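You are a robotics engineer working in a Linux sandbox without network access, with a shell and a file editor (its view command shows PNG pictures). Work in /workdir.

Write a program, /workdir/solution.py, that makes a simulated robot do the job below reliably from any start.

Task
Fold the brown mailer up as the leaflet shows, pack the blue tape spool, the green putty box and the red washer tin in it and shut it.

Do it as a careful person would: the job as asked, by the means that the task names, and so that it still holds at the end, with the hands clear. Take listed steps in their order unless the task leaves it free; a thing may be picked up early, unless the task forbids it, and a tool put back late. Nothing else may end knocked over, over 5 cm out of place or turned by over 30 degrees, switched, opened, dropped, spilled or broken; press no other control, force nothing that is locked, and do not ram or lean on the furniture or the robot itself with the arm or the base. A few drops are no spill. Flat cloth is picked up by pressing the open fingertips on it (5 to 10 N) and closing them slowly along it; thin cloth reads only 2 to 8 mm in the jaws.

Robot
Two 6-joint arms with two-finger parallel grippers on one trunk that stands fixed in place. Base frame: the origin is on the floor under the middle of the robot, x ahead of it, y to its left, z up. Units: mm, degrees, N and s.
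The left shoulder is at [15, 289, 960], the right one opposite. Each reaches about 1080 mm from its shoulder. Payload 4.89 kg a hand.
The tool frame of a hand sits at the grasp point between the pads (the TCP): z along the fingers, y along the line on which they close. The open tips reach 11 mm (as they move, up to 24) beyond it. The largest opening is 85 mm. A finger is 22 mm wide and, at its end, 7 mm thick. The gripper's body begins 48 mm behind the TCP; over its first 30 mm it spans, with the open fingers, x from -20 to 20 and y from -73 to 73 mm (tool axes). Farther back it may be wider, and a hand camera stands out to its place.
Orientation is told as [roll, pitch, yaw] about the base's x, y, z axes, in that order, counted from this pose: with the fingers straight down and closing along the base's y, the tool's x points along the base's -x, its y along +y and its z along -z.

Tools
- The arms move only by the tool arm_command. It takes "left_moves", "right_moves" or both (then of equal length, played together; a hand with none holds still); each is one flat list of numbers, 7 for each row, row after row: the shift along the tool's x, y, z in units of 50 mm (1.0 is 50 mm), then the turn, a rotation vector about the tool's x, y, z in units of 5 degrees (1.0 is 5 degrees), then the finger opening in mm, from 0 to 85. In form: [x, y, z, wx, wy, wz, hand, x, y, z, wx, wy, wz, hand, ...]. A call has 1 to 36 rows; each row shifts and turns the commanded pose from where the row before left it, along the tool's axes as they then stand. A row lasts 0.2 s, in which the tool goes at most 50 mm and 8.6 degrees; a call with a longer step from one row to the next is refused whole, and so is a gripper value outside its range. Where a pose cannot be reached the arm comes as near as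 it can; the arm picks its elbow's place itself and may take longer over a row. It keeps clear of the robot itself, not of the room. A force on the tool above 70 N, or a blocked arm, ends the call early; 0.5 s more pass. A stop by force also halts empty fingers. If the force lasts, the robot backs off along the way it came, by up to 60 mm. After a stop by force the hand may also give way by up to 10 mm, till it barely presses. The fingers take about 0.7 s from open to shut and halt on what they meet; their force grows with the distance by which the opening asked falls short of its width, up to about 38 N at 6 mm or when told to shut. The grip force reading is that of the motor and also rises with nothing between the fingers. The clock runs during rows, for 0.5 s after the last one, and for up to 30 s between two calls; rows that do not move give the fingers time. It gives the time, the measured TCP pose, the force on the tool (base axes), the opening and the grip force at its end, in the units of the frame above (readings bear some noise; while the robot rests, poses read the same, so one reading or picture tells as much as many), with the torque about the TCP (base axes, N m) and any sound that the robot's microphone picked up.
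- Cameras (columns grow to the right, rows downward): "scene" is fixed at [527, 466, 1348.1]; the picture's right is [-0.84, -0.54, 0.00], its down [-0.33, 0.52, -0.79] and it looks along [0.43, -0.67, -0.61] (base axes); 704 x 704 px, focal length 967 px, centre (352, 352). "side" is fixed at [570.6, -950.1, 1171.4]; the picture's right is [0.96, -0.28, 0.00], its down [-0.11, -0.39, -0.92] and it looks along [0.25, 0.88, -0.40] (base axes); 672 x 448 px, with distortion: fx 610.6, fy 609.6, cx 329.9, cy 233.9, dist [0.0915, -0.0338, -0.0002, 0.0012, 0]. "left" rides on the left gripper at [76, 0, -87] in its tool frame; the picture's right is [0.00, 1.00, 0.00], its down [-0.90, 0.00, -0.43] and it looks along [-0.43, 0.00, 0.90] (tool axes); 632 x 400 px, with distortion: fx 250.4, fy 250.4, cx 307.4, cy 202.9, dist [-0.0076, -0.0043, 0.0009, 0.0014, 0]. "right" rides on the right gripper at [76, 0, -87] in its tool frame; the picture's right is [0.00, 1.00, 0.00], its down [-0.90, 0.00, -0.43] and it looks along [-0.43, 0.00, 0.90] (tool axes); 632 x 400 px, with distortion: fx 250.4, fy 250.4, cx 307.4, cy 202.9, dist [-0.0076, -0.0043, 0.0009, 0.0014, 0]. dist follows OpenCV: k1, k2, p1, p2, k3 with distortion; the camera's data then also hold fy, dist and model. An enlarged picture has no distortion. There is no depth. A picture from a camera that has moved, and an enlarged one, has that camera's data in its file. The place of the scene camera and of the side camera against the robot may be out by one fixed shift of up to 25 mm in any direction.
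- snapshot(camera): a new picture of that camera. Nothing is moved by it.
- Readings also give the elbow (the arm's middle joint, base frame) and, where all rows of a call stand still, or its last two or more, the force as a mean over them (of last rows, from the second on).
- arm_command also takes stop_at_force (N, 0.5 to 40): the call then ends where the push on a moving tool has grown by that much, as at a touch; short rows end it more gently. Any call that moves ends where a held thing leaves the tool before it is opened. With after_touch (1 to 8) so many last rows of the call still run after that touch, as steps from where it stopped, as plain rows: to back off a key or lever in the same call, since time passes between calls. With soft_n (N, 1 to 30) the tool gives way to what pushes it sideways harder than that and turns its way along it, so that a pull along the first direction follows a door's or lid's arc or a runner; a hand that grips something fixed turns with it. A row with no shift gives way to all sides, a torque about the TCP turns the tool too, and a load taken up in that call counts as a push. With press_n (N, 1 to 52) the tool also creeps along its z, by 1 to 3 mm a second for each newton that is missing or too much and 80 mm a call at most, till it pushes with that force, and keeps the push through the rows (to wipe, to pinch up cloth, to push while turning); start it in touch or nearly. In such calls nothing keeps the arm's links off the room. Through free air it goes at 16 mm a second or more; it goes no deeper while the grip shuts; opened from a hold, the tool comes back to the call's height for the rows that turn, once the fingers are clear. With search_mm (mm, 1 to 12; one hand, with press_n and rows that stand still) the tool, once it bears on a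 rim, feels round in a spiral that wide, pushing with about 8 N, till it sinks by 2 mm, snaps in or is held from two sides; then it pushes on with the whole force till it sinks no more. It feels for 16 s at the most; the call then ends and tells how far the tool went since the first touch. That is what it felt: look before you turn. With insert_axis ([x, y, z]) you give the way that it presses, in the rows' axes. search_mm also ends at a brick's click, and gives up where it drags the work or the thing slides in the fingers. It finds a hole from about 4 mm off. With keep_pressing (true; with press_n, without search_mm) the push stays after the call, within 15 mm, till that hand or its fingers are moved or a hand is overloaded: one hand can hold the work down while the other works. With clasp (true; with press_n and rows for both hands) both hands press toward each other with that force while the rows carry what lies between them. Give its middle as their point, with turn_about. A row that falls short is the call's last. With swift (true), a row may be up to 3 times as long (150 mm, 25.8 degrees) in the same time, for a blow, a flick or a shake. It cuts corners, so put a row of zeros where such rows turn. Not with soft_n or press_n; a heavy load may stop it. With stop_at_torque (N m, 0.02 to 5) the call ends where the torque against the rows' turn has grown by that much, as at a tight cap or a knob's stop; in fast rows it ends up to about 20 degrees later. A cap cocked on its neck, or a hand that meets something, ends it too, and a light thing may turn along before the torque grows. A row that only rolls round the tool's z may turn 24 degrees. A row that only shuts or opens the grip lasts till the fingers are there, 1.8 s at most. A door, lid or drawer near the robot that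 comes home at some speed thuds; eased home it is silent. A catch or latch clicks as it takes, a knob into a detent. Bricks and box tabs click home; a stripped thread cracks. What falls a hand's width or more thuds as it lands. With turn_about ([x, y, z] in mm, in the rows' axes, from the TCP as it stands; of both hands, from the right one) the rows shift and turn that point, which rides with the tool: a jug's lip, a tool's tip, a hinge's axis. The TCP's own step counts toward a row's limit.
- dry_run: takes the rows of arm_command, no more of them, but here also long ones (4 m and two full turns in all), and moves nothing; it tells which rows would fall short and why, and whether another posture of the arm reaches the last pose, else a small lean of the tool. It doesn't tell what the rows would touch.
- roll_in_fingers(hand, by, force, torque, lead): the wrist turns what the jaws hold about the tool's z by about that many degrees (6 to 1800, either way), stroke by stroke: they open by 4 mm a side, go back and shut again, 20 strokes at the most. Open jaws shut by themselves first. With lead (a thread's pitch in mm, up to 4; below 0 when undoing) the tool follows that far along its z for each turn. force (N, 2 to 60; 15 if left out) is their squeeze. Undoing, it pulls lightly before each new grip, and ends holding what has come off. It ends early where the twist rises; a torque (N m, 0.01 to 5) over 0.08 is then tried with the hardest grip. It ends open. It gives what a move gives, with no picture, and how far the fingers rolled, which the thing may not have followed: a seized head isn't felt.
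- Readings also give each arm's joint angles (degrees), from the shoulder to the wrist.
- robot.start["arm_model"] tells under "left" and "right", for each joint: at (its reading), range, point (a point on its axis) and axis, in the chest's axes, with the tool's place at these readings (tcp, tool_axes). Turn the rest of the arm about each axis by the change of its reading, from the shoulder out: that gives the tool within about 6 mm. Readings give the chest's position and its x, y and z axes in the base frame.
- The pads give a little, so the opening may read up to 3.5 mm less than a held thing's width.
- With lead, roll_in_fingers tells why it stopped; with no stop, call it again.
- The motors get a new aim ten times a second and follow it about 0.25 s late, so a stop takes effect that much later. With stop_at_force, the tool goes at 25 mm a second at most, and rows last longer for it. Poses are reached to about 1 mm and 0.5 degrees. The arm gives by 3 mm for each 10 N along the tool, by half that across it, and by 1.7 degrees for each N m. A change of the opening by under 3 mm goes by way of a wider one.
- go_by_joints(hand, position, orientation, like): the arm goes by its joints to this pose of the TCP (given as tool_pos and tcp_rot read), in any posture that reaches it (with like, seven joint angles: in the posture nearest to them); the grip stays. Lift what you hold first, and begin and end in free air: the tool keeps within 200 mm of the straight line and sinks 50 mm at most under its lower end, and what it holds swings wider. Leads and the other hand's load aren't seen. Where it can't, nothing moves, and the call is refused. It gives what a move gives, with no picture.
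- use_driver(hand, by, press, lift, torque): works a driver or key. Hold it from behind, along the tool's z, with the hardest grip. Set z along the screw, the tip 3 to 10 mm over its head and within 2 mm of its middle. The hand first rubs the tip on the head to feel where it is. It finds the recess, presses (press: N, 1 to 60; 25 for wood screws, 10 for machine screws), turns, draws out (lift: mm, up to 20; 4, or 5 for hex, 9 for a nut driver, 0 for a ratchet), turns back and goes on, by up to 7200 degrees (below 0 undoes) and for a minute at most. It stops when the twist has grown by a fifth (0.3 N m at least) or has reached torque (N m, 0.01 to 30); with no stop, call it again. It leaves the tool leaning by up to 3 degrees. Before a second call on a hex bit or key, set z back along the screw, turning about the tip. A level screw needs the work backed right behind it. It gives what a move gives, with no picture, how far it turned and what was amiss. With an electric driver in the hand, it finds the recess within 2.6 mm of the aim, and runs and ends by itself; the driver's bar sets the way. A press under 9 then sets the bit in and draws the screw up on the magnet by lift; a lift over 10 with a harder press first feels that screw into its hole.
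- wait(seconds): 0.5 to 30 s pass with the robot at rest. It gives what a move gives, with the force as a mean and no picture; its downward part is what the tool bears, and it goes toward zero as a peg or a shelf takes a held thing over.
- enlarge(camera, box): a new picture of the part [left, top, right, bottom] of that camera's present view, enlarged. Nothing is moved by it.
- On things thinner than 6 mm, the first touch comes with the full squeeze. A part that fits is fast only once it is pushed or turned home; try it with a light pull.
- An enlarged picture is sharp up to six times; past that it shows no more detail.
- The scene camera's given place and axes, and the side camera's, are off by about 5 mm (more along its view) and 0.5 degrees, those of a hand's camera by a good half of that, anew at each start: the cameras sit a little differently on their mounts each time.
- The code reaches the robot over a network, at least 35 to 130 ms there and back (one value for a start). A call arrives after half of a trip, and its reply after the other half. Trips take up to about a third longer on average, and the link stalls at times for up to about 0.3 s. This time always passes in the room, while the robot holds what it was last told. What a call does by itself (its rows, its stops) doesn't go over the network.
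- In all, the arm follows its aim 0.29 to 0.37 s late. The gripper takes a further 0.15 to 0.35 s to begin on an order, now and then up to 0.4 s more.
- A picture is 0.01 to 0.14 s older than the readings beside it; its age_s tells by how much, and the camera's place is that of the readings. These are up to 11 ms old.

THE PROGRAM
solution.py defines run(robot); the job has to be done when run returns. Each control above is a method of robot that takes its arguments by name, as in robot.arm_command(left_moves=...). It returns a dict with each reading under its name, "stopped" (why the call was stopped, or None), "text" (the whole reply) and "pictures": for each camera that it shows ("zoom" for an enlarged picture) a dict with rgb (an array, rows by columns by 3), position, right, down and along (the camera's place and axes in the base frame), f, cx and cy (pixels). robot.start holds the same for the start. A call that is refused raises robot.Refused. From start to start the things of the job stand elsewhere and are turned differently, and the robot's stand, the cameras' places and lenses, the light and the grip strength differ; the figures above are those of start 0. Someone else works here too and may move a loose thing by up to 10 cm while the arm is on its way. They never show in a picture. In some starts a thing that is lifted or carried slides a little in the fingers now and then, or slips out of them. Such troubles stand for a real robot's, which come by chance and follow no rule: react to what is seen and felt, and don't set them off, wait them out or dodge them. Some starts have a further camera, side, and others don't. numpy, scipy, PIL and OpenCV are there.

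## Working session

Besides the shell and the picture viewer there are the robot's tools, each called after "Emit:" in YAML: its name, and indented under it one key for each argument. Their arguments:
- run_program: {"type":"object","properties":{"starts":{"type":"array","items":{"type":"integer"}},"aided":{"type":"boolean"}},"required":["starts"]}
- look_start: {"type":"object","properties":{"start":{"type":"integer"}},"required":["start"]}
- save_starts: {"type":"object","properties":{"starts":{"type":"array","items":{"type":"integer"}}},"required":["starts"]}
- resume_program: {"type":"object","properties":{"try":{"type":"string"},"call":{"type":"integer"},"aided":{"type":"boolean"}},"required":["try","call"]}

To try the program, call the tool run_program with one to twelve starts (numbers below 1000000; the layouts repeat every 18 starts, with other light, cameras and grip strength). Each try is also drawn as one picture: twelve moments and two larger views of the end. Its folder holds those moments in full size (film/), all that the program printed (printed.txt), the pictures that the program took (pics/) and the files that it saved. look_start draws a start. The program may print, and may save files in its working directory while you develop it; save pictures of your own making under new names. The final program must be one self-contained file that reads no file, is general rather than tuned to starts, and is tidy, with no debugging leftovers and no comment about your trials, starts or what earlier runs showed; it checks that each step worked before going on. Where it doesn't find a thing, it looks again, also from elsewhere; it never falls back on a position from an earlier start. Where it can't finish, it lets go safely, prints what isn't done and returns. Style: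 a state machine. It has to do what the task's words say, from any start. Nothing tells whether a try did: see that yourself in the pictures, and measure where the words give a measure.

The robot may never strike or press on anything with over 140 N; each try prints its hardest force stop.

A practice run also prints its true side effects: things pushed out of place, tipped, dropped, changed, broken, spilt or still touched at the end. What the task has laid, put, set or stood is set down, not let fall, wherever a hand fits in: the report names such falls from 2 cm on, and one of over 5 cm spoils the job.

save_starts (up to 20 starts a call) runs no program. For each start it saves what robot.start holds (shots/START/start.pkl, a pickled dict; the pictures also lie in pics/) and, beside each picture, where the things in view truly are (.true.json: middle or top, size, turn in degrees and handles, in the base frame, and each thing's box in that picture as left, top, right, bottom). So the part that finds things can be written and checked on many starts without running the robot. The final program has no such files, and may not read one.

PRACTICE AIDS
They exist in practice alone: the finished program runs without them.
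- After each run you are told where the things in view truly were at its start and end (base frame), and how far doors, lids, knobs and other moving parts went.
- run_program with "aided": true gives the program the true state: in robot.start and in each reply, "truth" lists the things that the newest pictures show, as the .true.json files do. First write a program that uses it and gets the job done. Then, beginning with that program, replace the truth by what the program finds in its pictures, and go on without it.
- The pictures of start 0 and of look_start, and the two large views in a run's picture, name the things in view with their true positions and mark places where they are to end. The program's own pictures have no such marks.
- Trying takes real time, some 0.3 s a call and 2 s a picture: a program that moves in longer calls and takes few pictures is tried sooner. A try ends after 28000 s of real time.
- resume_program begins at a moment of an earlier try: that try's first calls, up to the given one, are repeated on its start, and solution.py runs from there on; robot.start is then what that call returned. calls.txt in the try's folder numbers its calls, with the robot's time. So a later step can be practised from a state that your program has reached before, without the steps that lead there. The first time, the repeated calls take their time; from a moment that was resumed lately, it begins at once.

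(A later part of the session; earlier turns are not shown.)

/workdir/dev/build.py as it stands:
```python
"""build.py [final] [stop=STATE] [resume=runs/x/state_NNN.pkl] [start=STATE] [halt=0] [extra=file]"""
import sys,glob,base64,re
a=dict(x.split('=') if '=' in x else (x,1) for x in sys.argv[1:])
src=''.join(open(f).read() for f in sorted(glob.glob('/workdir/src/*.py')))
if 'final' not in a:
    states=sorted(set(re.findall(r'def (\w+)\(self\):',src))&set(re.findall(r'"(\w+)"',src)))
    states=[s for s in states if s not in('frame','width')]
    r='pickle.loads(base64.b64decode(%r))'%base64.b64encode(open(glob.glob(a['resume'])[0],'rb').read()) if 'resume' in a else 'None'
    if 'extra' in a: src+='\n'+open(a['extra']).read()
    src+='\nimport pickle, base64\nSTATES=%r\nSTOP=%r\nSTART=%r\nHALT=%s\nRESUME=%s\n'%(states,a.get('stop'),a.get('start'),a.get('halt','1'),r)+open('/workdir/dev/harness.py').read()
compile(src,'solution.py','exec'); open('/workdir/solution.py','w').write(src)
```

Emit:
run_program:
  starts: [8,15,410]
  aided: true

```text
start 8: the program ran to its end; ended at 871 s after 468 calls; force stops 0; side effects: none; picture: runs/070_start8/film.png
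truly, at the start (base frame, mm): brown mailer middle [718.0, -131.0, 721.0], turned -71.0 degrees; blue tape spool middle [885.0, 96.0, 728.0], turned 58.0 degrees; brown mailer inside top [722.0, -130.0, 723.0], turned -71.0 degrees; green putty box middle [876.0, -330.0, 729.0], turned -165.0 degrees; red washer tin middle [900.0, 181.0, 728.0], turned 166.0 degrees; brown mailer right front ear middle [678.0, -265.0, 721.0], turned to -0.0 degrees (shut 90.0, open 0.0); brown mailer right inner wall middle [778.0, -308.0, 721.0], turned to 0.0 degrees (shut 90.0, open 0.0); brown mailer right wall top middle [768.0, -277.0, 721.0], turned to 0.0 degrees (shut 90.0, open 0.0); brown mailer right outer wall middle [758.0, -247.0, 721.0], turned to -0.0 degrees (shut 90.0, open 0.0); brown mailer front wall middle [640.0, -158.0, 721.0], turned to 0.0 degrees (shut 90.0, open 0.0); brown mailer right back ear middle [832.0, -212.0, 721.0], turned to 0.0 degrees (shut 90.0, open 0.0); brown mailer left inner wall middle [658.0, 46.0, 721.0], turned to 0.0 degrees (shut 90.0, open 0.0); brown mailer left wall top middle [668.0, 16.0, 721.0], turned to 0.0 degrees (shut 90.0, open 0.0); brown mailer left front ear middle [604.0, -50.0, 721.0], turned to -0.0 degrees (shut 90.0, open 0.0); brown mailer left outer wall middle [679.0, -15.0, 721.0], turned to -0.0 degrees (shut 90.0, open 0.0); brown mailer back wall middle [797.0, -104.0, 721.0], turned to -0.0 degrees (shut 90.0, open 0.0)
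truly, at the end (base frame, mm): brown mailer middle [673.0, -170.0, 721.0], turned -89.0 degrees; blue tape spool middle [697.0, -127.0, 731.0], turned 75.0 degrees; brown mailer inside top [677.0, -170.0, 723.0], turned -89.0 degrees; green putty box middle [679.0, -230.0, 732.0], turned -173.0 degrees; red washer tin middle [657.0, -175.0, 731.0], turned -176.0 degrees; brown mailer right wall top middle [675.0, -260.0, 780.0], turned to 86.7 degrees (shut 90.0, open 0.0); brown mailer left wall top middle [671.0, -80.0, 780.0], turned to 85.7 degrees (shut 90.0, open 0.0); brown mailer right outer wall middle [675.0, -263.0, 751.0], turned to 89.5 degrees (shut 90.0, open 0.0); brown mailer left outer wall middle [671.0, -76.0, 751.0], turned to 89.5 degrees (shut 90.0, open 0.0); brown mailer left lid wing middle [672.0, -88.0, 756.0], turned to 89.3 degrees (shut 90.0, open 0.0); brown mailer right lid wing middle [675.0, -251.0, 756.0], turned to 92.0 degrees (shut 90.0, open 0.0); brown mailer left front ear middle [637.0, -81.0, 752.0], turned to 89.4 degrees (shut 90.0, open 0.0); brown mailer right front ear middle [641.0, -261.0, 752.0], turned to 89.6 degrees (shut 90.0, open 0.0); brown mailer right inner wall middle [675.0, -256.0, 751.0], turned to 92.6 degrees (shut 90.0, open 0.0); brown mailer left inner wall middle [671.0, -83.0, 752.0], turned to 93.6 degrees (shut 90.0, open 0.0); brown mailer right back ear middle [705.0, -259.0, 749.0], turned to 89.5 degrees (shut 90.0, open 0.0)
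truly, parts that move: brown mailer right front ear turns from 90 (shut) to 0 (open) degrees: -0 at the start, -0 to 148.5 on the way, 89.6 at the end; brown mailer right inner wall turns from 90 (shut) to 0 (open) degrees: 0 at the start, 0 to 102.3 on the way, 92.6 at the end; brown mailer right wall top turns from 90 (shut) to 0 (open) degrees: 0 at the start, -0.2 to 92 on the way, 86.7 at the end; brown mailer right outer wall turns from 90 (shut) to 0 (open) degrees: -0 at the start, -0 to 90.3 on the way, 89.5 at the end; brown mailer front wall turns from 90 (shut) to 0 (open) degrees: 0 at the start, 0 to 89.3 on the way, 83.3 at the end; brown mailer right back ear turns from 90 (shut) to 0 (open) degrees: 0 at the start, -35.2 to 150.1 on the way, 89.5 at the end; brown mailer left inner wall turns from 90 (shut) to 0 (open) degrees: 0 at the start, 0 to 99 on the way, 93.6 at the end; brown mailer left wall top turns from 90 (shut) to 0 (open) degrees: 0 at the start, -0.2 to 99.2 on the way, 85.7 at the end
wings: the card is not between the fingers
The mailer is folded, packed and shut.

start 15: the program ran to its end; ended at 816 s after 437 calls; force stops 0; side effects: none; picture: runs/070_start15/film.png
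truly, at the start (base frame, mm): brown mailer middle [753.0, -179.0, 721.0], turned -80.0 degrees; blue tape spool middle [725.0, 163.0, 728.0], turned 71.0 degrees; brown mailer inside top [757.0, -178.0, 723.0], turned -80.0 degrees; green putty box middle [976.0, -334.0, 729.0], turned -50.0 degrees; red washer tin middle [1024.0, 134.0, 728.0], turned -70.0 degrees; yellow screen middle [787.0, 405.0, 741.0], turned -90.0 degrees; yellow screen middle [845.0, 405.0, 741.0], turned -90.0 degrees; screen board middle [845.0, 405.0, 729.0], turned -90.0 degrees; brown mailer right front ear middle [693.0, -305.0, 721.0], turned to -0.0 degrees (shut 90.0, open 0.0); yellow screen middle [903.0, 405.0, 741.0], turned -90.0 degrees; red nozzle middle [730.0, 516.0, 731.0], turned -90.0 degrees; flush cap middle [805.0, 500.0, 733.0], turned -90.0 degrees; brown mailer left inner wall middle [721.0, 5.0, 721.0], turned to 0.0 degrees (shut 90.0, open 0.0); brown mailer front wall middle [672.0, -193.0, 721.0], turned to 0.0 degrees (shut 90.0, open 0.0); brown mailer right wall top middle [781.0, -331.0, 721.0], turned to 0.0 degrees (shut 90.0, open 0.0); brown mailer right outer wall middle [775.0, -299.0, 721.0], turned to -0.0 degrees (shut 90.0, open 0.0)
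truly, at the end (base frame, mm): brown mailer middle [682.0, -169.0, 721.0], turned -91.0 degrees; blue tape spool middle [708.0, -127.0, 731.0], turned 92.0 degrees; brown mailer inside top [686.0, -169.0, 723.0], turned -91.0 degrees; green putty box middle [688.0, -228.0, 732.0], turned -175.0 degrees; red washer tin middle [684.0, -171.0, 731.0], turned -55.0 degrees; brown mailer right wall top middle [681.0, -260.0, 780.0], turned to 85.4 degrees (shut 90.0, open 0.0); brown mailer left wall top middle [683.0, -79.0, 780.0], turned to 85.8 degrees (shut 90.0, open 0.0); brown mailer right outer wall middle [681.0, -263.0, 751.0], turned to 89.5 degrees (shut 90.0, open 0.0); brown mailer right lid wing middle [681.0, -250.0, 757.0], turned to 93.3 degrees (shut 90.0, open 0.0); brown mailer left outer wall middle [683.0, -76.0, 751.0], turned to 89.5 degrees (shut 90.0, open 0.0); brown mailer right front ear middle [647.0, -259.0, 752.0], turned to 89.7 degrees (shut 90.0, open 0.0); brown mailer left lid wing middle [684.0, -87.0, 757.0], turned to 88.9 degrees (shut 90.0, open 0.0); brown mailer right inner wall middle [681.0, -256.0, 752.0], turned to 93.9 degrees (shut 90.0, open 0.0); brown mailer left front ear middle [650.0, -79.0, 752.0], turned to 89.7 degrees (shut 90.0, open 0.0); brown mailer left inner wall middle [683.0, -83.0, 752.0], turned to 93.5 degrees (shut 90.0, open 0.0); brown mailer right back ear middle [710.0, -260.0, 749.0], turned to 89.5 degrees (shut 90.0, open 0.0)
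truly, parts that move: brown mailer right front ear turns from 90 (shut) to 0 (open) degrees: -0 at the start, -0 to 152.8 on the way, 89.7 at the end; brown mailer left inner wall turns from 90 (shut) to 0 (open) degrees: 0 at the start, 0 to 99.2 on the way, 93.5 at the end; brown mailer front wall turns from 90 (shut) to 0 (open) degrees: 0 at the start, -0.2 to 89.9 on the way, 83.3 at the end; brown mailer right wall top turns from 90 (shut) to 0 (open) degrees: 0 at the start, 0 to 91 on the way, 85.4 at the end; brown mailer right outer wall turns from 90 (shut) to 0 (open) degrees: -0 at the start, -0 to 90.3 on the way, 89.5 at the end; brown mailer right back ear turns from 90 (shut) to 0 (open) degrees: 0 at the start, -33.7 to 149 on the way, 89.5 at the end; brown mailer right inner wall turns from 90 (shut) to 0 (open) degrees: 0 at the start, 0 to 109.4 on the way, 93.9 at the end; brown mailer back wall turns from 90 (shut) to 0 (open) degrees: -0 at the start, -0.3 to 150.1 on the way, 91.3 at the end
wings: the card is not between the fingers
The mailer is folded, packed and shut.

start 410: the program ran to its end; ended at 990 s after 536 calls; force stops 0; side effects: none; picture: runs/070_start410/film.png
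truly, at the start (base frame, mm): brown mailer middle [746.0, -256.0, 721.0], turned 18.0 degrees; blue tape spool middle [777.0, 155.0, 728.0], turned 142.0 degrees; brown mailer inside top [745.0, -252.0, 723.0], turned 18.0 degrees; green putty box middle [847.0, -404.0, 729.0], turned 173.0 degrees; red washer tin middle [927.0, 39.0, 728.0], turned -141.0 degrees; brown mailer left inner wall middle [569.0, -313.0, 721.0], turned to -0.0 degrees (shut 90.0, open 0.0); brown mailer left wall top middle [599.0, -304.0, 721.0], turned to -0.0 degrees (shut 90.0, open 0.0); brown mailer tuck flap middle [672.0, -26.0, 721.0], turned to -0.0 degrees (shut 90.0, open 0.0); brown mailer left outer wall middle [630.0, -294.0, 721.0], turned to -0.0 degrees (shut 90.0, open 0.0); brown mailer left front ear middle [663.0, -369.0, 721.0], turned to -0.0 degrees (shut 90.0, open 0.0); brown mailer left back ear middle [613.0, -213.0, 721.0], turned to 0.0 degrees (shut 90.0, open 0.0); brown mailer lid middle [696.0, -100.0, 721.0], turned to -0.0 degrees (shut 90.0, open 0.0); brown mailer right lid wing middle [794.0, -67.0, 721.0], turned to 0.0 degrees (shut 90.0, open 0.0); brown mailer left lid wing middle [597.0, -131.0, 721.0], turned to 0.0 degrees (shut 90.0, open 0.0); brown mailer front wall middle [772.0, -335.0, 721.0], turned to 0.0 degrees (shut 90.0, open 0.0); yellow screen middle [737.0, 355.0, 741.0], turned -90.0 degrees
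truly, at the end (base frame, mm): brown mailer middle [660.0, -166.0, 721.0], turned -91.0 degrees; blue tape spool middle [673.0, -127.0, 731.0], turned 167.0 degrees; brown mailer inside top [664.0, -166.0, 723.0], turned -91.0 degrees; green putty box middle [666.0, -224.0, 732.0], turned -168.0 degrees; red washer tin middle [658.0, -176.0, 731.0], turned -114.0 degrees; brown mailer right wall top middle [658.0, -256.0, 780.0], turned to 85.0 degrees (shut 90.0, open 0.0); brown mailer left wall top middle [661.0, -76.0, 780.0], turned to 83.0 degrees (shut 90.0, open 0.0); brown mailer right outer wall middle [658.0, -260.0, 751.0], turned to 89.6 degrees (shut 90.0, open 0.0); brown mailer right lid wing middle [659.0, -249.0, 756.0], turned to 88.1 degrees (shut 90.0, open 0.0); brown mailer right inner wall middle [658.0, -253.0, 752.0], turned to 95.0 degrees (shut 90.0, open 0.0); brown mailer right front ear middle [624.0, -256.0, 752.0], turned to 89.8 degrees (shut 90.0, open 0.0); brown mailer left outer wall middle [661.0, -73.0, 751.0], turned to 89.5 degrees (shut 90.0, open 0.0); brown mailer left lid wing middle [662.0, -84.0, 756.0], turned to 89.0 degrees (shut 90.0, open 0.0); brown mailer left front ear middle [627.0, -76.0, 752.0], turned to 89.5 degrees (shut 90.0, open 0.0); brown mailer right back ear middle [688.0, -257.0, 749.0], turned to 89.5 degrees (shut 90.0, open 0.0); brown mailer left inner wall middle [661.0, -80.0, 752.0], turned to 96.2 degrees (shut 90.0, open 0.0)
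truly, parts that move: brown mailer left inner wall turns from 90 (shut) to 0 (open) degrees: -0 at the start, -0 to 109.4 on the way, 96.2 at the end; brown mailer left wall top turns from 90 (shut) to 0 (open) degrees: -0 at the start, -0.3 to 99.2 on the way, 83 at the end; brown mailer tuck flap turns from 90 (shut) to 0 (open) degrees: -0 at the start, -0.8 to 114 on the way, 88.2 at the end; brown mailer left outer wall turns from 90 (shut) to 0 (open) degrees: -0 at the start, -0 to 90.3 on the way, 89.5 at the end; brown mailer left front ear turns from 90 (shut) to 0 (open) degrees: -0 at the start, -0 to 155.7 on the way, 89.5 at the end; brown mailer left back ear turns from 90 (shut) to 0 (open) degrees: 0 at the start, -24 to 146.6 on the way, 89.5 at the end; brown mailer lid turns from 90 (shut) to 0 (open) degrees: -0 at the start, -4.4 to 91.2 on the way, 91.2 at the end; brown mailer right lid wing turns from 90 (shut) to 0 (open) degrees: 0 at the start, 0 to 157.4 on the way, 88.1 at the end
wings: the card is not between the fingers
The mailer is folded, packed and shut.
```

```bash
cd /workdir; for s in 8 15 410; do grep -E "^==" runs/070_start$s/log.txt | awk '{printf "%s ", $2}' | sed 's/.*right_wall//'; echo; grep "^== end" runs/070_start$s/log.txt | cut -c1-110; done; python3 dev/build.py final; awk 'length>120' solution.py | wc -l; wc -l solution.py; cp solution.py dev/final_071.py
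```

```text
 pack slide_box slide_box pack pick carry put_in pack make_room pack pick draw_near slide_box pick draw_near pick carry put_in pack slide_box pack make_room pack pick carry put_in pack wings flap pack wings recover pack wings pack flap shut end 
== end 468 870.7 T 673,-170,721 y1 t0 bw91 fw83 lwt86 l91 tf88 edge 570.0 table 719.708696284493 mounts [ 0.2 
 pack slide_box slide_box pack pick carry put_in pack make_room pack pick carry put_in pack make_room pack pick draw_near pick carry put_in pack wings flap pack wings recover pack wings pack draw_in pack flap shut end 
== end 437 815.5 T 682,-169,721 y-1 t0 bw91 fw83 lwt86 l90 rwt85 tf89 edge 620.1 table 719.808696284493 mounts
 pack slide_box slide_box pack pick carry put_in pack make_room pack pick draw_near slide_box pick draw_near pick draw_near pick carry put_in pack slide_box pack make_room pack pick carry put_in pack wings flap pack wings recover pack wings pack draw_in pack flap shut end 
== end 536 989.9 T 660,-166,721 y-1 t0 bw91 fw83 liw96 lwt83 l91 riw95 rwt85 tf88 edge 570.0 table 719.8086962
0
1513 solution.py
```

Emit:
run_program:
  starts: [410,504,505,506,507,508,510,513,516,517,520,521]

```text
start 410: the program ran to its end; ended at 761 s after 403 calls; force stops 0; side effects: none; picture: runs/071_start410/film.png
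truly, at the start (base frame, mm): brown mailer middle [746.0, -256.0, 721.0], turned 18.0 degrees; blue tape spool middle [777.0, 155.0, 728.0], turned 142.0 degrees; brown mailer inside top [745.0, -252.0, 723.0], turned 18.0 degrees; green putty box middle [847.0, -404.0, 729.0], turned 173.0 degrees; red washer tin middle [927.0, 39.0, 728.0], turned -141.0 degrees; brown mailer left inner wall middle [569.0, -313.0, 721.0], turned to -0.0 degrees (shut 90.0, open 0.0); brown mailer left wall top middle [599.0, -304.0, 721.0], turned to -0.0 degrees (shut 90.0, open 0.0); brown mailer tuck flap middle [672.0, -26.0, 721.0], turned to -0.0 degrees (shut 90.0, open 0.0); brown mailer left outer wall middle [630.0, -294.0, 721.0], turned to -0.0 degrees (shut 90.0, open 0.0); brown mailer left front ear middle [663.0, -369.0, 721.0], turned to -0.0 degrees (shut 90.0, open 0.0); brown mailer left back ear middle [613.0, -213.0, 721.0], turned to 0.0 degrees (shut 90.0, open 0.0); brown mailer lid middle [696.0, -100.0, 721.0], turned to -0.0 degrees (shut 90.0, open 0.0); brown mailer right lid wing middle [794.0, -67.0, 721.0], turned to 0.0 degrees (shut 90.0, open 0.0); brown mailer left lid wing middle [597.0, -131.0, 721.0], turned to 0.0 degrees (shut 90.0, open 0.0); brown mailer front wall middle [772.0, -335.0, 721.0], turned to 0.0 degrees (shut 90.0, open 0.0); yellow screen middle [737.0, 355.0, 741.0], turned -90.0 degrees
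truly, at the end (base frame, mm): brown mailer middle [674.0, -168.0, 721.0], turned -89.0 degrees; blue tape spool middle [699.0, -125.0, 731.0], turned 166.0 degrees; brown mailer inside top [678.0, -168.0, 723.0], turned -89.0 degrees; green putty box middle [675.0, -225.0, 732.0], turned -176.0 degrees; red washer tin middle [672.0, -170.0, 731.0], turned -87.0 degrees; brown mailer right wall top middle [676.0, -258.0, 780.0], turned to 85.6 degrees (shut 90.0, open 0.0); brown mailer left wall top middle [671.0, -77.0, 780.0], turned to 85.2 degrees (shut 90.0, open 0.0); brown mailer right outer wall middle [676.0, -261.0, 751.0], turned to 89.5 degrees (shut 90.0, open 0.0); brown mailer right lid wing middle [676.0, -249.0, 756.0], turned to 91.8 degrees (shut 90.0, open 0.0); brown mailer left outer wall middle [671.0, -74.0, 751.0], turned to 89.5 degrees (shut 90.0, open 0.0); brown mailer right front ear middle [642.0, -259.0, 752.0], turned to 89.6 degrees (shut 90.0, open 0.0); brown mailer right inner wall middle [676.0, -254.0, 752.0], turned to 93.7 degrees (shut 90.0, open 0.0); brown mailer left lid wing middle [672.0, -85.0, 756.0], turned to 89.0 degrees (shut 90.0, open 0.0); brown mailer left front ear middle [638.0, -79.0, 752.0], turned to 89.7 degrees (shut 90.0, open 0.0); brown mailer left inner wall middle [671.0, -81.0, 752.0], turned to 94.1 degrees (shut 90.0, open 0.0); brown mailer right back ear middle [706.0, -257.0, 749.0], turned to 89.5 degrees (shut 90.0, open 0.0)
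truly, parts that move: brown mailer left inner wall turns from 90 (shut) to 0 (open) degrees: -0 at the start, -0 to 98.8 on the way, 94.1 at the end; brown mailer left wall top turns from 90 (shut) to 0 (open) degrees: -0 at the start, -0.2 to 99.5 on the way, 85.2 at the end; brown mailer tuck flap turns from 90 (shut) to 0 (open) degrees: -0 at the start, -0.5 to 119.4 on the way, 88.2 at the end; brown mailer left outer wall turns from 90 (shut) to 0 (open) degrees: -0 at the start, -0 to 90.4 on the way, 89.5 at the end; brown mailer left front ear turns from 90 (shut) to 0 (open) degrees: -0 at the start, -0 to 154.7 on the way, 89.7 at the end; brown mailer left back ear turns from 90 (shut) to 0 (open) degrees: 0 at the start, -22.7 to 145.6 on the way, 89.5 at the end; brown mailer lid turns from 90 (shut) to 0 (open) degrees: -0 at the start, -2.8 to 91.2 on the way, 91.2 at the end; brown mailer right lid wing turns from 90 (shut) to 0 (open) degrees: 0 at the start, 0 to 155.7 on the way, 91.8 at the end
The mailer is folded, packed and shut.

start 504: the program ran to its end; ended at 639 s after 347 calls; force stops 0; side effects: none; picture: runs/071_start504/film.png
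truly, at the start (base frame, mm): brown mailer middle [720.0, -198.0, 721.0], turned -85.0 degrees; blue tape spool middle [920.0, 23.0, 728.0], turned -78.0 degrees; brown mailer inside top [724.0, -198.0, 723.0], turned -85.0 degrees; green putty box middle [873.0, -464.0, 729.0], turned 18.0 degrees; red washer tin middle [1035.0, 33.0, 728.0], turned 89.0 degrees; yellow screen middle [787.0, 305.0, 741.0], turned -90.0 degrees; brown mailer left inner wall middle [704.0, -13.0, 721.0], turned to 0.0 degrees (shut 90.0, open 0.0); yellow screen middle [845.0, 305.0, 741.0], turned -90.0 degrees; brown mailer right front ear middle [648.0, -319.0, 721.0], turned to -0.0 degrees (shut 90.0, open 0.0); brown mailer left wall top middle [707.0, -44.0, 721.0], turned to 0.0 degrees (shut 90.0, open 0.0); screen board middle [845.0, 305.0, 729.0], turned -90.0 degrees; brown mailer left outer wall middle [709.0, -76.0, 721.0], turned to -0.0 degrees (shut 90.0, open 0.0); red nozzle middle [730.0, 416.0, 731.0], turned -90.0 degrees; brown mailer front wall middle [638.0, -206.0, 721.0], turned to -0.0 degrees (shut 90.0, open 0.0); yellow screen middle [903.0, 305.0, 741.0], turned -90.0 degrees; flush cap middle [805.0, 400.0, 733.0], turned -90.0 degrees
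truly, at the end (base frame, mm): brown mailer middle [682.0, -165.0, 721.0], turned -89.0 degrees; blue tape spool middle [707.0, -126.0, 731.0], turned -54.0 degrees; brown mailer inside top [686.0, -165.0, 723.0], turned -89.0 degrees; green putty box middle [684.0, -225.0, 732.0], turned 4.0 degrees; red washer tin middle [662.0, -170.0, 731.0], turned 111.0 degrees; brown mailer left wall top middle [681.0, -75.0, 780.0], turned to 86.4 degrees (shut 90.0, open 0.0); brown mailer right wall top middle [683.0, -256.0, 780.0], turned to 89.7 degrees (shut 90.0, open 0.0); brown mailer left outer wall middle [681.0, -72.0, 751.0], turned to 89.6 degrees (shut 90.0, open 0.0); brown mailer right outer wall middle [683.0, -259.0, 751.0], turned to 89.5 degrees (shut 90.0, open 0.0); brown mailer left front ear middle [647.0, -76.0, 752.0], turned to 89.4 degrees (shut 90.0, open 0.0); brown mailer left lid wing middle [682.0, -85.0, 756.0], turned to 93.6 degrees (shut 90.0, open 0.0); brown mailer right lid wing middle [683.0, -247.0, 756.0], turned to 91.8 degrees (shut 90.0, open 0.0); brown mailer left inner wall middle [681.0, -79.0, 751.0], turned to 93.7 degrees (shut 90.0, open 0.0); brown mailer right front ear middle [649.0, -256.0, 752.0], turned to 89.4 degrees (shut 90.0, open 0.0); brown mailer right inner wall middle [683.0, -252.0, 751.0], turned to 89.6 degrees (shut 90.0, open 0.0); brown mailer left back ear middle [711.0, -75.0, 749.0], turned to 89.5 degrees (shut 90.0, open 0.0)
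truly, parts that move: brown mailer left inner wall turns from 90 (shut) to 0 (open) degrees: 0 at the start, 0 to 108.6 on the way, 93.7 at the end; brown mailer right front ear turns from 90 (shut) to 0 (open) degrees: -0 at the start, -0 to 153.5 on the way, 89.4 at the end; brown mailer left wall top turns from 90 (shut) to 0 (open) degrees: 0 at the start, -0.2 to 99.3 on the way, 86.4 at the end; brown mailer left outer wall turns from 90 (shut) to 0 (open) degrees: -0 at the start, -0 to 90.4 on the way, 89.6 at the end; brown mailer front wall turns from 90 (shut) to 0 (open) degrees: -0 at the start, -0.1 to 89.6 on the way, 83.7 at the end; brown mailer right back ear turns from 90 (shut) to 0 (open) degrees: 0 at the start, -34.5 to 152.1 on the way, 89.5 at the end; brown mailer right outer wall turns from 90 (shut) to 0 (open) degrees: -0 at the start, -0 to 90.3 on the way, 89.5 at the end; brown mailer back wall turns from 90 (shut) to 0 (open) degrees: -0 at the start, -0.3 to 150.2 on the way, 91.3 at the end
The mailer is folded, packed and shut.

start 505: the program ran to its end; ended at 636 s after 342 calls; force stops 0; side effects: none; picture: runs/071_start505/film.png
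truly, at the start (base frame, mm): brown mailer middle [715.0, -234.0, 721.0], turned -87.0 degrees; blue tape spool middle [997.0, -26.0, 728.0], turned 142.0 degrees; brown mailer inside top [719.0, -234.0, 723.0], turned -87.0 degrees; green putty box middle [947.0, -469.0, 729.0], turned -3.0 degrees; red washer tin middle [876.0, 116.0, 728.0], turned 68.0 degrees; brown mailer right front ear middle [639.0, -352.0, 721.0], turned to -0.0 degrees (shut 90.0, open 0.0); brown mailer front wall middle [633.0, -238.0, 721.0], turned to -0.0 degrees (shut 90.0, open 0.0); brown mailer right outer wall middle [721.0, -357.0, 721.0], turned to -0.0 degrees (shut 90.0, open 0.0); brown mailer right wall top middle [722.0, -389.0, 721.0], turned to 0.0 degrees (shut 90.0, open 0.0); brown mailer right inner wall middle [724.0, -421.0, 721.0], turned to 0.0 degrees (shut 90.0, open 0.0); brown mailer left front ear middle [629.0, -125.0, 721.0], turned to -0.0 degrees (shut 90.0, open 0.0); yellow screen middle [787.0, 305.0, 741.0], turned -90.0 degrees; brown mailer right back ear middle [802.0, -344.0, 721.0], turned to 0.0 degrees (shut 90.0, open 0.0); brown mailer back wall middle [799.0, -231.0, 721.0], turned to -0.0 degrees (shut 90.0, open 0.0); yellow screen middle [845.0, 305.0, 741.0], turned -90.0 degrees; brown mailer left outer wall middle [710.0, -112.0, 721.0], turned to -0.0 degrees (shut 90.0, open 0.0)
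truly, at the end (base frame, mm): brown mailer middle [688.0, -170.0, 721.0], turned -90.0 degrees; blue tape spool middle [715.0, -128.0, 731.0], turned 149.0 degrees; brown mailer inside top [692.0, -170.0, 723.0], turned -90.0 degrees; green putty box middle [693.0, -230.0, 732.0], turned 4.0 degrees; red washer tin middle [669.0, -175.0, 731.0], turned 88.0 degrees; brown mailer left wall top middle [689.0, -80.0, 780.0], turned to 84.7 degrees (shut 90.0, open 0.0); brown mailer right wall top middle [688.0, -260.0, 780.0], turned to 87.9 degrees (shut 90.0, open 0.0); brown mailer left outer wall middle [689.0, -77.0, 751.0], turned to 89.5 degrees (shut 90.0, open 0.0); brown mailer right outer wall middle [688.0, -264.0, 751.0], turned to 89.5 degrees (shut 90.0, open 0.0); brown mailer left front ear middle [656.0, -80.0, 752.0], turned to 89.4 degrees (shut 90.0, open 0.0); brown mailer right lid wing middle [688.0, -253.0, 756.0], turned to 88.9 degrees (shut 90.0, open 0.0); brown mailer left lid wing middle [690.0, -89.0, 756.0], turned to 91.8 degrees (shut 90.0, open 0.0); brown mailer right front ear middle [654.0, -260.0, 752.0], turned to 89.6 degrees (shut 90.0, open 0.0); brown mailer left inner wall middle [689.0, -84.0, 752.0], turned to 94.6 degrees (shut 90.0, open 0.0); brown mailer right inner wall middle [688.0, -257.0, 751.0], turned to 91.4 degrees (shut 90.0, open 0.0); brown mailer left back ear middle [719.0, -80.0, 749.0], turned to 89.5 degrees (shut 90.0, open 0.0)
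truly, parts that move: brown mailer right front ear turns from 90 (shut) to 0 (open) degrees: -0 at the start, -0 to 150.4 on the way, 89.6 at the end; brown mailer front wall turns from 90 (shut) to 0 (open) degrees: -0 at the start, -0.1 to 89.2 on the way, 83.4 at the end; brown mailer right outer wall turns from 90 (shut) to 0 (open) degrees: -0 at the start, -0 to 90.4 on the way, 89.5 at the end; brown mailer right wall top turns from 90 (shut) to 0 (open) degrees: 0 at the start, -0.2 to 92.7 on the way, 87.9 at the end; brown mailer right inner wall turns from 90 (shut) to 0 (open) degrees: 0 at the start, 0 to 109.4 on the way, 91.4 at the end; brown mailer left front ear turns from 90 (shut) to 0 (open) degrees: -0 at the start, -0 to 154 on the way, 89.4 at the end; brown mailer right back ear turns from 90 (shut) to 0 (open) degrees: 0 at the start, -35.5 to 151.5 on the way, 89.5 at the end; brown mailer back wall turns from 90 (shut) to 0 (open) degrees: -0 at the start, -0.5 to 150.6 on the way, 91.3 at the end
The mailer is folded, packed and shut.

start 506: the program ran to its end; ended at 679 s after 348 calls; force stops 0; side effects: none; picture: runs/071_start506/film.png
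truly, at the start (base frame, mm): brown mailer middle [761.0, -304.0, 721.0], turned -73.0 degrees; blue tape spool middle [881.0, 124.0, 728.0], turned 109.0 degrees; brown mailer inside top [765.0, -303.0, 723.0], turned -73.0 degrees; green putty box middle [912.0, -446.0, 729.0], turned -89.0 degrees; red washer tin middle [869.0, -60.0, 728.0], turned 1.0 degrees; yellow screen middle [737.0, 305.0, 741.0], turned -90.0 degrees; brown mailer front wall middle [682.0, -327.0, 721.0], turned to 0.0 degrees (shut 90.0, open 0.0); brown mailer right front ear middle [715.0, -436.0, 721.0], turned to -0.0 degrees (shut 90.0, open 0.0); yellow screen middle [795.0, 305.0, 741.0], turned -90.0 degrees; brown mailer left front ear middle [650.0, -218.0, 721.0], turned to -0.0 degrees (shut 90.0, open 0.0); screen board middle [795.0, 305.0, 729.0], turned -90.0 degrees; yellow screen middle [853.0, 305.0, 741.0], turned -90.0 degrees; brown mailer left inner wall middle [708.0, -125.0, 721.0], turned to 0.0 degrees (shut 90.0, open 0.0); red nozzle middle [680.0, 416.0, 731.0], turned -90.0 degrees; flush cap middle [755.0, 400.0, 733.0], turned -90.0 degrees; brown mailer right outer wall middle [796.0, -421.0, 721.0], turned to -0.0 degrees (shut 90.0, open 0.0)
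truly, at the end (base frame, mm): brown mailer middle [675.0, -164.0, 721.0], turned -90.0 degrees; blue tape spool middle [696.0, -122.0, 731.0], turned 131.0 degrees; brown mailer inside top [679.0, -164.0, 723.0], turned -90.0 degrees; green putty box middle [678.0, -218.0, 732.0], turned 2.0 degrees; red washer tin middle [672.0, -168.0, 731.0], turned 63.0 degrees; brown mailer right wall top middle [675.0, -254.0, 780.0], turned to 83.2 degrees (shut 90.0, open 0.0); brown mailer left wall top middle [675.0, -73.0, 780.0], turned to 85.0 degrees (shut 90.0, open 0.0); brown mailer right outer wall middle [675.0, -257.0, 751.0], turned to 89.5 degrees (shut 90.0, open 0.0); brown mailer right lid wing middle [675.0, -246.0, 757.0], turned to 88.9 degrees (shut 90.0, open 0.0); brown mailer left outer wall middle [675.0, -70.0, 751.0], turned to 89.5 degrees (shut 90.0, open 0.0); brown mailer left lid wing middle [675.0, -81.0, 757.0], turned to 88.9 degrees (shut 90.0, open 0.0); brown mailer right front ear middle [641.0, -254.0, 752.0], turned to 89.7 degrees (shut 90.0, open 0.0); brown mailer right inner wall middle [675.0, -250.0, 752.0], turned to 96.0 degrees (shut 90.0, open 0.0); brown mailer left inner wall middle [675.0, -77.0, 752.0], turned to 94.2 degrees (shut 90.0, open 0.0); brown mailer left front ear middle [641.0, -74.0, 752.0], turned to 89.8 degrees (shut 90.0, open 0.0); brown mailer right back ear middle [705.0, -254.0, 749.0], turned to 89.5 degrees (shut 90.0, open 0.0)
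truly, parts that move: brown mailer front wall turns from 90 (shut) to 0 (open) degrees: 0 at the start, -0.2 to 89.9 on the way, 83.1 at the end; brown mailer right front ear turns from 90 (shut) to 0 (open) degrees: -0 at the start, -0 to 151.8 on the way, 89.7 at the end; brown mailer left front ear turns from 90 (shut) to 0 (open) degrees: -0 at the start, -0 to 153.5 on the way, 89.8 at the end; brown mailer left inner wall turns from 90 (shut) to 0 (open) degrees: 0 at the start, 0 to 107 on the way, 94.2 at the end; brown mailer right outer wall turns from 90 (shut) to 0 (open) degrees: -0 at the start, -0 to 90.4 on the way, 89.5 at the end; brown mailer back wall turns from 90 (shut) to 0 (open) degrees: -0 at the start, -0.2 to 150.2 on the way, 91.3 at the end; brown mailer left outer wall turns from 90 (shut) to 0 (open) degrees: -0 at the start, -0 to 90.4 on the way, 89.5 at the end; brown mailer left back ear turns from 90 (shut) to 0 (open) degrees: 0 at the start, -21.8 to 151 on the way, 89.5 at the end
The mailer is folded, packed and shut.

start 507: the program ran to its end; ended at 684 s after 380 calls; force stops 0; side effects: none; picture: runs/071_start507/film.png
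truly, at the start (base frame, mm): brown mailer middle [719.0, -122.0, 721.0], turned -104.0 degrees; blue tape spool middle [941.0, 37.0, 728.0], turned 142.0 degrees; brown mailer inside top [723.0, -123.0, 723.0], turned -104.0 degrees; green putty box middle [966.0, -466.0, 729.0], turned 41.0 degrees; red washer tin middle [1007.0, -96.0, 728.0], turned -175.0 degrees; yellow screen middle [787.0, 305.0, 741.0], turned -90.0 degrees; brown mailer left inner wall middle [763.0, 59.0, 721.0], turned to 0.0 degrees (shut 90.0, open 0.0); brown mailer left wall top middle [755.0, 28.0, 721.0], turned to 0.0 degrees (shut 90.0, open 0.0); brown mailer left front ear middle [666.0, 7.0, 721.0], turned to -0.0 degrees (shut 90.0, open 0.0); yellow screen middle [845.0, 305.0, 741.0], turned -90.0 degrees; brown mailer left outer wall middle [748.0, -3.0, 721.0], turned to -0.0 degrees (shut 90.0, open 0.0); screen board middle [845.0, 305.0, 729.0], turned -90.0 degrees; red nozzle middle [730.0, 416.0, 731.0], turned -90.0 degrees; yellow screen middle [903.0, 305.0, 741.0], turned -90.0 degrees; flush cap middle [805.0, 400.0, 733.0], turned -90.0 degrees; brown mailer right inner wall middle [676.0, -304.0, 721.0], turned to 0.0 degrees (shut 90.0, open 0.0)
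truly, at the end (base frame, mm): brown mailer middle [688.0, -164.0, 721.0], turned -90.0 degrees; blue tape spool middle [710.0, -121.0, 731.0], turned 166.0 degrees; brown mailer inside top [692.0, -164.0, 723.0], turned -90.0 degrees; green putty box middle [694.0, -218.0, 732.0], turned 1.0 degrees; red washer tin middle [669.0, -169.0, 731.0], turned 172.0 degrees; brown mailer left wall top middle [688.0, -73.0, 780.0], turned to 89.0 degrees (shut 90.0, open 0.0); brown mailer right wall top middle [689.0, -254.0, 780.0], turned to 88.3 degrees (shut 90.0, open 0.0); brown mailer left outer wall middle [688.0, -70.0, 751.0], turned to 89.5 degrees (shut 90.0, open 0.0); brown mailer right outer wall middle [689.0, -257.0, 751.0], turned to 89.5 degrees (shut 90.0, open 0.0); brown mailer left lid wing middle [688.0, -82.0, 757.0], turned to 91.4 degrees (shut 90.0, open 0.0); brown mailer right lid wing middle [689.0, -245.0, 757.0], turned to 91.7 degrees (shut 90.0, open 0.0); brown mailer left front ear middle [654.0, -74.0, 752.0], turned to 89.4 degrees (shut 90.0, open 0.0); brown mailer right front ear middle [655.0, -254.0, 752.0], turned to 89.5 degrees (shut 90.0, open 0.0); brown mailer right inner wall middle [689.0, -250.0, 751.0], turned to 90.9 degrees (shut 90.0, open 0.0); brown mailer left inner wall middle [688.0, -77.0, 751.0], turned to 90.3 degrees (shut 90.0, open 0.0); brown mailer left back ear middle [717.0, -73.0, 749.0], turned to 89.5 degrees (shut 90.0, open 0.0)
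truly, parts that move: brown mailer left inner wall turns from 90 (shut) to 0 (open) degrees: 0 at the start, 0 to 104.1 on the way, 90.3 at the end; brown mailer left wall top turns from 90 (shut) to 0 (open) degrees: 0 at the start, -0.2 to 99.4 on the way, 89 at the end; brown mailer left front ear turns from 90 (shut) to 0 (open) degrees: -0 at the start, -0 to 153.6 on the way, 89.4 at the end; brown mailer left outer wall turns from 90 (shut) to 0 (open) degrees: -0 at the start, -0 to 90.4 on the way, 89.5 at the end; brown mailer right inner wall turns from 90 (shut) to 0 (open) degrees: 0 at the start, 0 to 107.5 on the way, 90.9 at the end; brown mailer right back ear turns from 90 (shut) to 0 (open) degrees: 0 at the start, -33.4 to 149.9 on the way, 89.5 at the end; brown mailer right outer wall turns from 90 (shut) to 0 (open) degrees: -0 at the start, -0 to 90.4 on the way, 89.5 at the end; brown mailer right wall top turns from 90 (shut) to 0 (open) degrees: 0 at the start, -0.2 to 92.6 on the way, 88.3 at the end
The mailer is folded, packed and shut.

start 508: the program ran to its end; ended at 699 s after 385 calls; force stops 0; side effects: none; picture: runs/071_start508/film.png
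truly, at the start (base frame, mm): brown mailer middle [705.0, -67.0, 721.0], turned -86.0 degrees; blue tape spool middle [995.0, 132.0, 728.0], turned -52.0 degrees; brown mailer inside top [709.0, -67.0, 723.0], turned -86.0 degrees; green putty box middle [914.0, -307.0, 729.0], turned 158.0 degrees; red washer tin middle [815.0, 152.0, 728.0], turned -103.0 degrees; brown mailer right front ear middle [632.0, -187.0, 721.0], turned to -0.0 degrees (shut 90.0, open 0.0); brown mailer right inner wall middle [719.0, -253.0, 721.0], turned to 0.0 degrees (shut 90.0, open 0.0); brown mailer right wall top middle [717.0, -222.0, 721.0], turned to 0.0 degrees (shut 90.0, open 0.0); brown mailer right outer wall middle [714.0, -189.0, 721.0], turned to -0.0 degrees (shut 90.0, open 0.0); brown mailer left front ear middle [615.0, 40.0, 721.0], turned to -0.0 degrees (shut 90.0, open 0.0); brown mailer front wall middle [622.0, -74.0, 721.0], turned to -0.0 degrees (shut 90.0, open 0.0); brown mailer left inner wall middle [690.0, 119.0, 721.0], turned to 0.0 degrees (shut 90.0, open 0.0); brown mailer left wall top middle [693.0, 87.0, 721.0], turned to 0.0 degrees (shut 90.0, open 0.0); brown mailer right back ear middle [795.0, -174.0, 721.0], turned to 0.0 degrees (shut 90.0, open 0.0); brown mailer left outer wall middle [695.0, 55.0, 721.0], turned to -0.0 degrees (shut 90.0, open 0.0); brown mailer back wall middle [788.0, -61.0, 721.0], turned to -0.0 degrees (shut 90.0, open 0.0)
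truly, at the end (base frame, mm): brown mailer middle [693.0, -164.0, 721.0], turned -91.0 degrees; blue tape spool middle [718.0, -122.0, 731.0], turned -34.0 degrees; brown mailer inside top [697.0, -164.0, 723.0], turned -91.0 degrees; green putty box middle [696.0, -222.0, 732.0], turned -177.0 degrees; red washer tin middle [674.0, -167.0, 731.0], turned -84.0 degrees; brown mailer left wall top middle [694.0, -74.0, 780.0], turned to 86.0 degrees (shut 90.0, open 0.0); brown mailer right wall top middle [692.0, -254.0, 780.0], turned to 86.7 degrees (shut 90.0, open 0.0); brown mailer left outer wall middle [694.0, -70.0, 751.0], turned to 89.5 degrees (shut 90.0, open 0.0); brown mailer right outer wall middle [692.0, -257.0, 751.0], turned to 89.5 degrees (shut 90.0, open 0.0); brown mailer right lid wing middle [692.0, -246.0, 756.0], turned to 90.3 degrees (shut 90.0, open 0.0); brown mailer left lid wing middle [694.0, -82.0, 756.0], turned to 90.6 degrees (shut 90.0, open 0.0); brown mailer left front ear middle [660.0, -73.0, 752.0], turned to 89.4 degrees (shut 90.0, open 0.0); brown mailer right front ear middle [658.0, -254.0, 752.0], turned to 89.7 degrees (shut 90.0, open 0.0); brown mailer left inner wall middle [694.0, -77.0, 752.0], turned to 93.3 degrees (shut 90.0, open 0.0); brown mailer right inner wall middle [692.0, -250.0, 751.0], turned to 92.6 degrees (shut 90.0, open 0.0); brown mailer right back ear middle [721.0, -254.0, 749.0], turned to 89.5 degrees (shut 90.0, open 0.0)
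truly, parts that move: brown mailer right front ear turns from 90 (shut) to 0 (open) degrees: -0 at the start, -0 to 157.3 on the way, 89.7 at the end; brown mailer right inner wall turns from 90 (shut) to 0 (open) degrees: 0 at the start, 0 to 110 on the way, 92.6 at the end; brown mailer right wall top turns from 90 (shut) to 0 (open) degrees: 0 at the start, -0.2 to 97.5 on the way, 86.7 at the end; brown mailer right outer wall turns from 90 (shut) to 0 (open) degrees: -0 at the start, -0 to 90.4 on the way, 89.5 at the end; brown mailer left front ear turns from 90 (shut) to 0 (open) degrees: -0 at the start, -0 to 150.4 on the way, 89.4 at the end; brown mailer front wall turns from 90 (shut) to 0 (open) degrees: -0 at the start, -0.2 to 89.5 on the way, 83.4 at the end; brown mailer left inner wall turns from 90 (shut) to 0 (open) degrees: 0 at the start, 0 to 98.9 on the way, 93.3 at the end; brown mailer left wall top turns from 90 (shut) to 0 (open) degrees: 0 at the start, 0 to 99.4 on the way, 86 at the end
The mailer is folded, packed and shut.

start 510: the program ran to its end; ended at 620 s after 309 calls; force stops 0; side effects: none; picture: runs/071_start510/film.png
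truly, at the start (base frame, mm): brown mailer middle [673.0, -175.0, 721.0], turned -91.0 degrees; blue tape spool middle [871.0, 153.0, 728.0], turned -26.0 degrees; brown mailer inside top [677.0, -175.0, 723.0], turned -91.0 degrees; green putty box middle [812.0, -443.0, 729.0], turned 46.0 degrees; red washer tin middle [951.0, 4.0, 728.0], turned -87.0 degrees; brown mailer right front ear middle [589.0, -287.0, 721.0], turned to -0.0 degrees (shut 90.0, open 0.0); brown mailer right inner wall middle [670.0, -361.0, 721.0], turned to 0.0 degrees (shut 90.0, open 0.0); brown mailer right wall top middle [670.0, -329.0, 721.0], turned to 0.0 degrees (shut 90.0, open 0.0); brown mailer left inner wall middle [676.0, 12.0, 721.0], turned to 0.0 degrees (shut 90.0, open 0.0); brown mailer right outer wall middle [671.0, -297.0, 721.0], turned to -0.0 degrees (shut 90.0, open 0.0); brown mailer left wall top middle [675.0, -20.0, 721.0], turned to 0.0 degrees (shut 90.0, open 0.0); yellow screen middle [737.0, 305.0, 741.0], turned -90.0 degrees; brown mailer front wall middle [590.0, -173.0, 721.0], turned to -0.0 degrees (shut 90.0, open 0.0); brown mailer left outer wall middle [675.0, -52.0, 721.0], turned to -0.0 degrees (shut 90.0, open 0.0); brown mailer left front ear middle [593.0, -60.0, 721.0], turned to -0.0 degrees (shut 90.0, open 0.0); yellow screen middle [795.0, 305.0, 741.0], turned -90.0 degrees
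truly, at the end (base frame, mm): brown mailer middle [679.0, -162.0, 721.0], turned -88.0 degrees; blue tape spool middle [703.0, -119.0, 731.0], turned -9.0 degrees; brown mailer inside top [683.0, -162.0, 723.0], turned -88.0 degrees; green putty box middle [686.0, -218.0, 732.0], turned 5.0 degrees; red washer tin middle [662.0, -162.0, 731.0], turned -61.0 degrees; brown mailer right wall top middle [682.0, -253.0, 780.0], turned to 85.1 degrees (shut 90.0, open 0.0); brown mailer left wall top middle [677.0, -72.0, 780.0], turned to 83.5 degrees (shut 90.0, open 0.0); brown mailer right outer wall middle [682.0, -256.0, 751.0], turned to 89.5 degrees (shut 90.0, open 0.0); brown mailer left outer wall middle [677.0, -69.0, 751.0], turned to 89.5 degrees (shut 90.0, open 0.0); brown mailer right lid wing middle [682.0, -245.0, 756.0], turned to 88.9 degrees (shut 90.0, open 0.0); brown mailer left lid wing middle [677.0, -80.0, 756.0], turned to 88.9 degrees (shut 90.0, open 0.0); brown mailer left front ear middle [643.0, -73.0, 752.0], turned to 89.4 degrees (shut 90.0, open 0.0); brown mailer right front ear middle [649.0, -253.0, 752.0], turned to 89.7 degrees (shut 90.0, open 0.0); brown mailer right inner wall middle [682.0, -249.0, 752.0], turned to 94.2 degrees (shut 90.0, open 0.0); brown mailer left inner wall middle [677.0, -76.0, 752.0], turned to 95.8 degrees (shut 90.0, open 0.0); brown mailer right back ear middle [712.0, -252.0, 749.0], turned to 89.5 degrees (shut 90.0, open 0.0)
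truly, parts that move: brown mailer right front ear turns from 90 (shut) to 0 (open) degrees: -0 at the start, -0 to 154.5 on the way, 89.7 at the end; brown mailer right inner wall turns from 90 (shut) to 0 (open) degrees: 0 at the start, 0 to 109.3 on the way, 94.2 at the end; brown mailer right wall top turns from 90 (shut) to 0 (open) degrees: 0 at the start, 0 to 98.3 on the way, 85.1 at the end; brown mailer left inner wall turns from 90 (shut) to 0 (open) degrees: 0 at the start, 0 to 109.3 on the way, 95.8 at the end; brown mailer right outer wall turns from 90 (shut) to 0 (open) degrees: -0 at the start, -0 to 90.4 on the way, 89.5 at the end; brown mailer left wall top turns from 90 (shut) to 0 (open) degrees: 0 at the start, -0.3 to 99.2 on the way, 83.5 at the end; brown mailer front wall turns from 90 (shut) to 0 (open) degrees: -0 at the start, -0.3 to 89.7 on the way, 83.2 at the end; brown mailer left outer wall turns from 90 (shut) to 0 (open) degrees: -0 at the start, -0 to 90.4 on the way, 89.5 at the end
The mailer is folded, packed and shut.

start 513: the program ran to its end; ended at 662 s after 337 calls; force stops 0; side effects: none; picture: runs/071_start513/film.png
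truly, at the start (base frame, mm): brown mailer middle [737.0, -153.0, 721.0], turned -108.0 degrees; blue tape spool middle [1005.0, 178.0, 728.0], turned -6.0 degrees; brown mailer inside top [740.0, -154.0, 723.0], turned -108.0 degrees; green putty box middle [885.0, -359.0, 729.0], turned 55.0 degrees; red washer tin middle [933.0, 7.0, 728.0], turned -9.0 degrees; brown mailer right front ear middle [624.0, -236.0, 721.0], turned to -0.0 degrees (shut 90.0, open 0.0); brown mailer right inner wall middle [680.0, -330.0, 721.0], turned to 0.0 degrees (shut 90.0, open 0.0); brown mailer right wall top middle [689.0, -300.0, 721.0], turned to 0.0 degrees (shut 90.0, open 0.0); brown mailer right outer wall middle [699.0, -269.0, 721.0], turned to -0.0 degrees (shut 90.0, open 0.0); brown mailer left front ear middle [693.0, -20.0, 721.0], turned to -0.0 degrees (shut 90.0, open 0.0); brown mailer left inner wall middle [793.0, 25.0, 721.0], turned to 0.0 degrees (shut 90.0, open 0.0); brown mailer front wall middle [658.0, -128.0, 721.0], turned to 0.0 degrees (shut 90.0, open 0.0); brown mailer left wall top middle [784.0, -5.0, 721.0], turned to 0.0 degrees (shut 90.0, open 0.0); brown mailer left outer wall middle [774.0, -36.0, 721.0], turned to -0.0 degrees (shut 90.0, open 0.0); brown mailer right back ear middle [780.0, -286.0, 721.0], turned to 0.0 degrees (shut 90.0, open 0.0); yellow screen middle [787.0, 405.0, 741.0], turned -90.0 degrees
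truly, at the end (base frame, mm): brown mailer middle [697.0, -167.0, 721.0], turned -90.0 degrees; blue tape spool middle [722.0, -126.0, 731.0], turned 4.0 degrees; brown mailer inside top [701.0, -167.0, 723.0], turned -90.0 degrees; green putty box middle [703.0, -225.0, 732.0], turned 11.0 degrees; red washer tin middle [680.0, -170.0, 731.0], turned 17.0 degrees; brown mailer left wall top middle [696.0, -77.0, 780.0], turned to 88.7 degrees (shut 90.0, open 0.0); brown mailer right wall top middle [697.0, -258.0, 780.0], turned to 89.6 degrees (shut 90.0, open 0.0); brown mailer left outer wall middle [696.0, -74.0, 751.0], turned to 89.5 degrees (shut 90.0, open 0.0); brown mailer right outer wall middle [697.0, -261.0, 751.0], turned to 89.5 degrees (shut 90.0, open 0.0); brown mailer left lid wing middle [697.0, -85.0, 757.0], turned to 88.9 degrees (shut 90.0, open 0.0); brown mailer right lid wing middle [697.0, -250.0, 757.0], turned to 89.6 degrees (shut 90.0, open 0.0); brown mailer left front ear middle [663.0, -77.0, 752.0], turned to 89.4 degrees (shut 90.0, open 0.0); brown mailer right front ear middle [663.0, -258.0, 752.0], turned to 89.5 degrees (shut 90.0, open 0.0); brown mailer left inner wall middle [696.0, -81.0, 751.0], turned to 90.6 degrees (shut 90.0, open 0.0); brown mailer right inner wall middle [697.0, -254.0, 751.0], turned to 89.7 degrees (shut 90.0, open 0.0); brown mailer left back ear middle [726.0, -77.0, 749.0], turned to 89.5 degrees (shut 90.0, open 0.0)
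truly, parts that move: brown mailer right front ear turns from 90 (shut) to 0 (open) degrees: -0 at the start, -0 to 155.7 on the way, 89.5 at the end; brown mailer right inner wall turns from 90 (shut) to 0 (open) degrees: 0 at the start, 0 to 109.5 on the way, 89.7 at the end; brown mailer right wall top turns from 90 (shut) to 0 (open) degrees: 0 at the start, -0.2 to 98.9 on the way, 89.6 at the end; brown mailer right outer wall turns from 90 (shut) to 0 (open) degrees: -0 at the start, -0 to 90.4 on the way, 89.5 at the end; brown mailer left front ear turns from 90 (shut) to 0 (open) degrees: -0 at the start, -0 to 151.1 on the way, 89.4 at the end; brown mailer left inner wall turns from 90 (shut) to 0 (open) degrees: 0 at the start, 0 to 99.1 on the way, 90.6 at the end; brown mailer front wall turns from 90 (shut) to 0 (open) degrees: 0 at the start, -0.1 to 89.9 on the way, 83.8 at the end; brown mailer left wall top turns from 90 (shut) to 0 (open) degrees: 0 at the start, -0.2 to 99.3 on the way, 88.7 at the end
The mailer is folded, packed and shut.

start 516: the program ran to its end; ended at 666 s after 342 calls; force stops 0; side effects: none; picture: runs/071_start516/film.png
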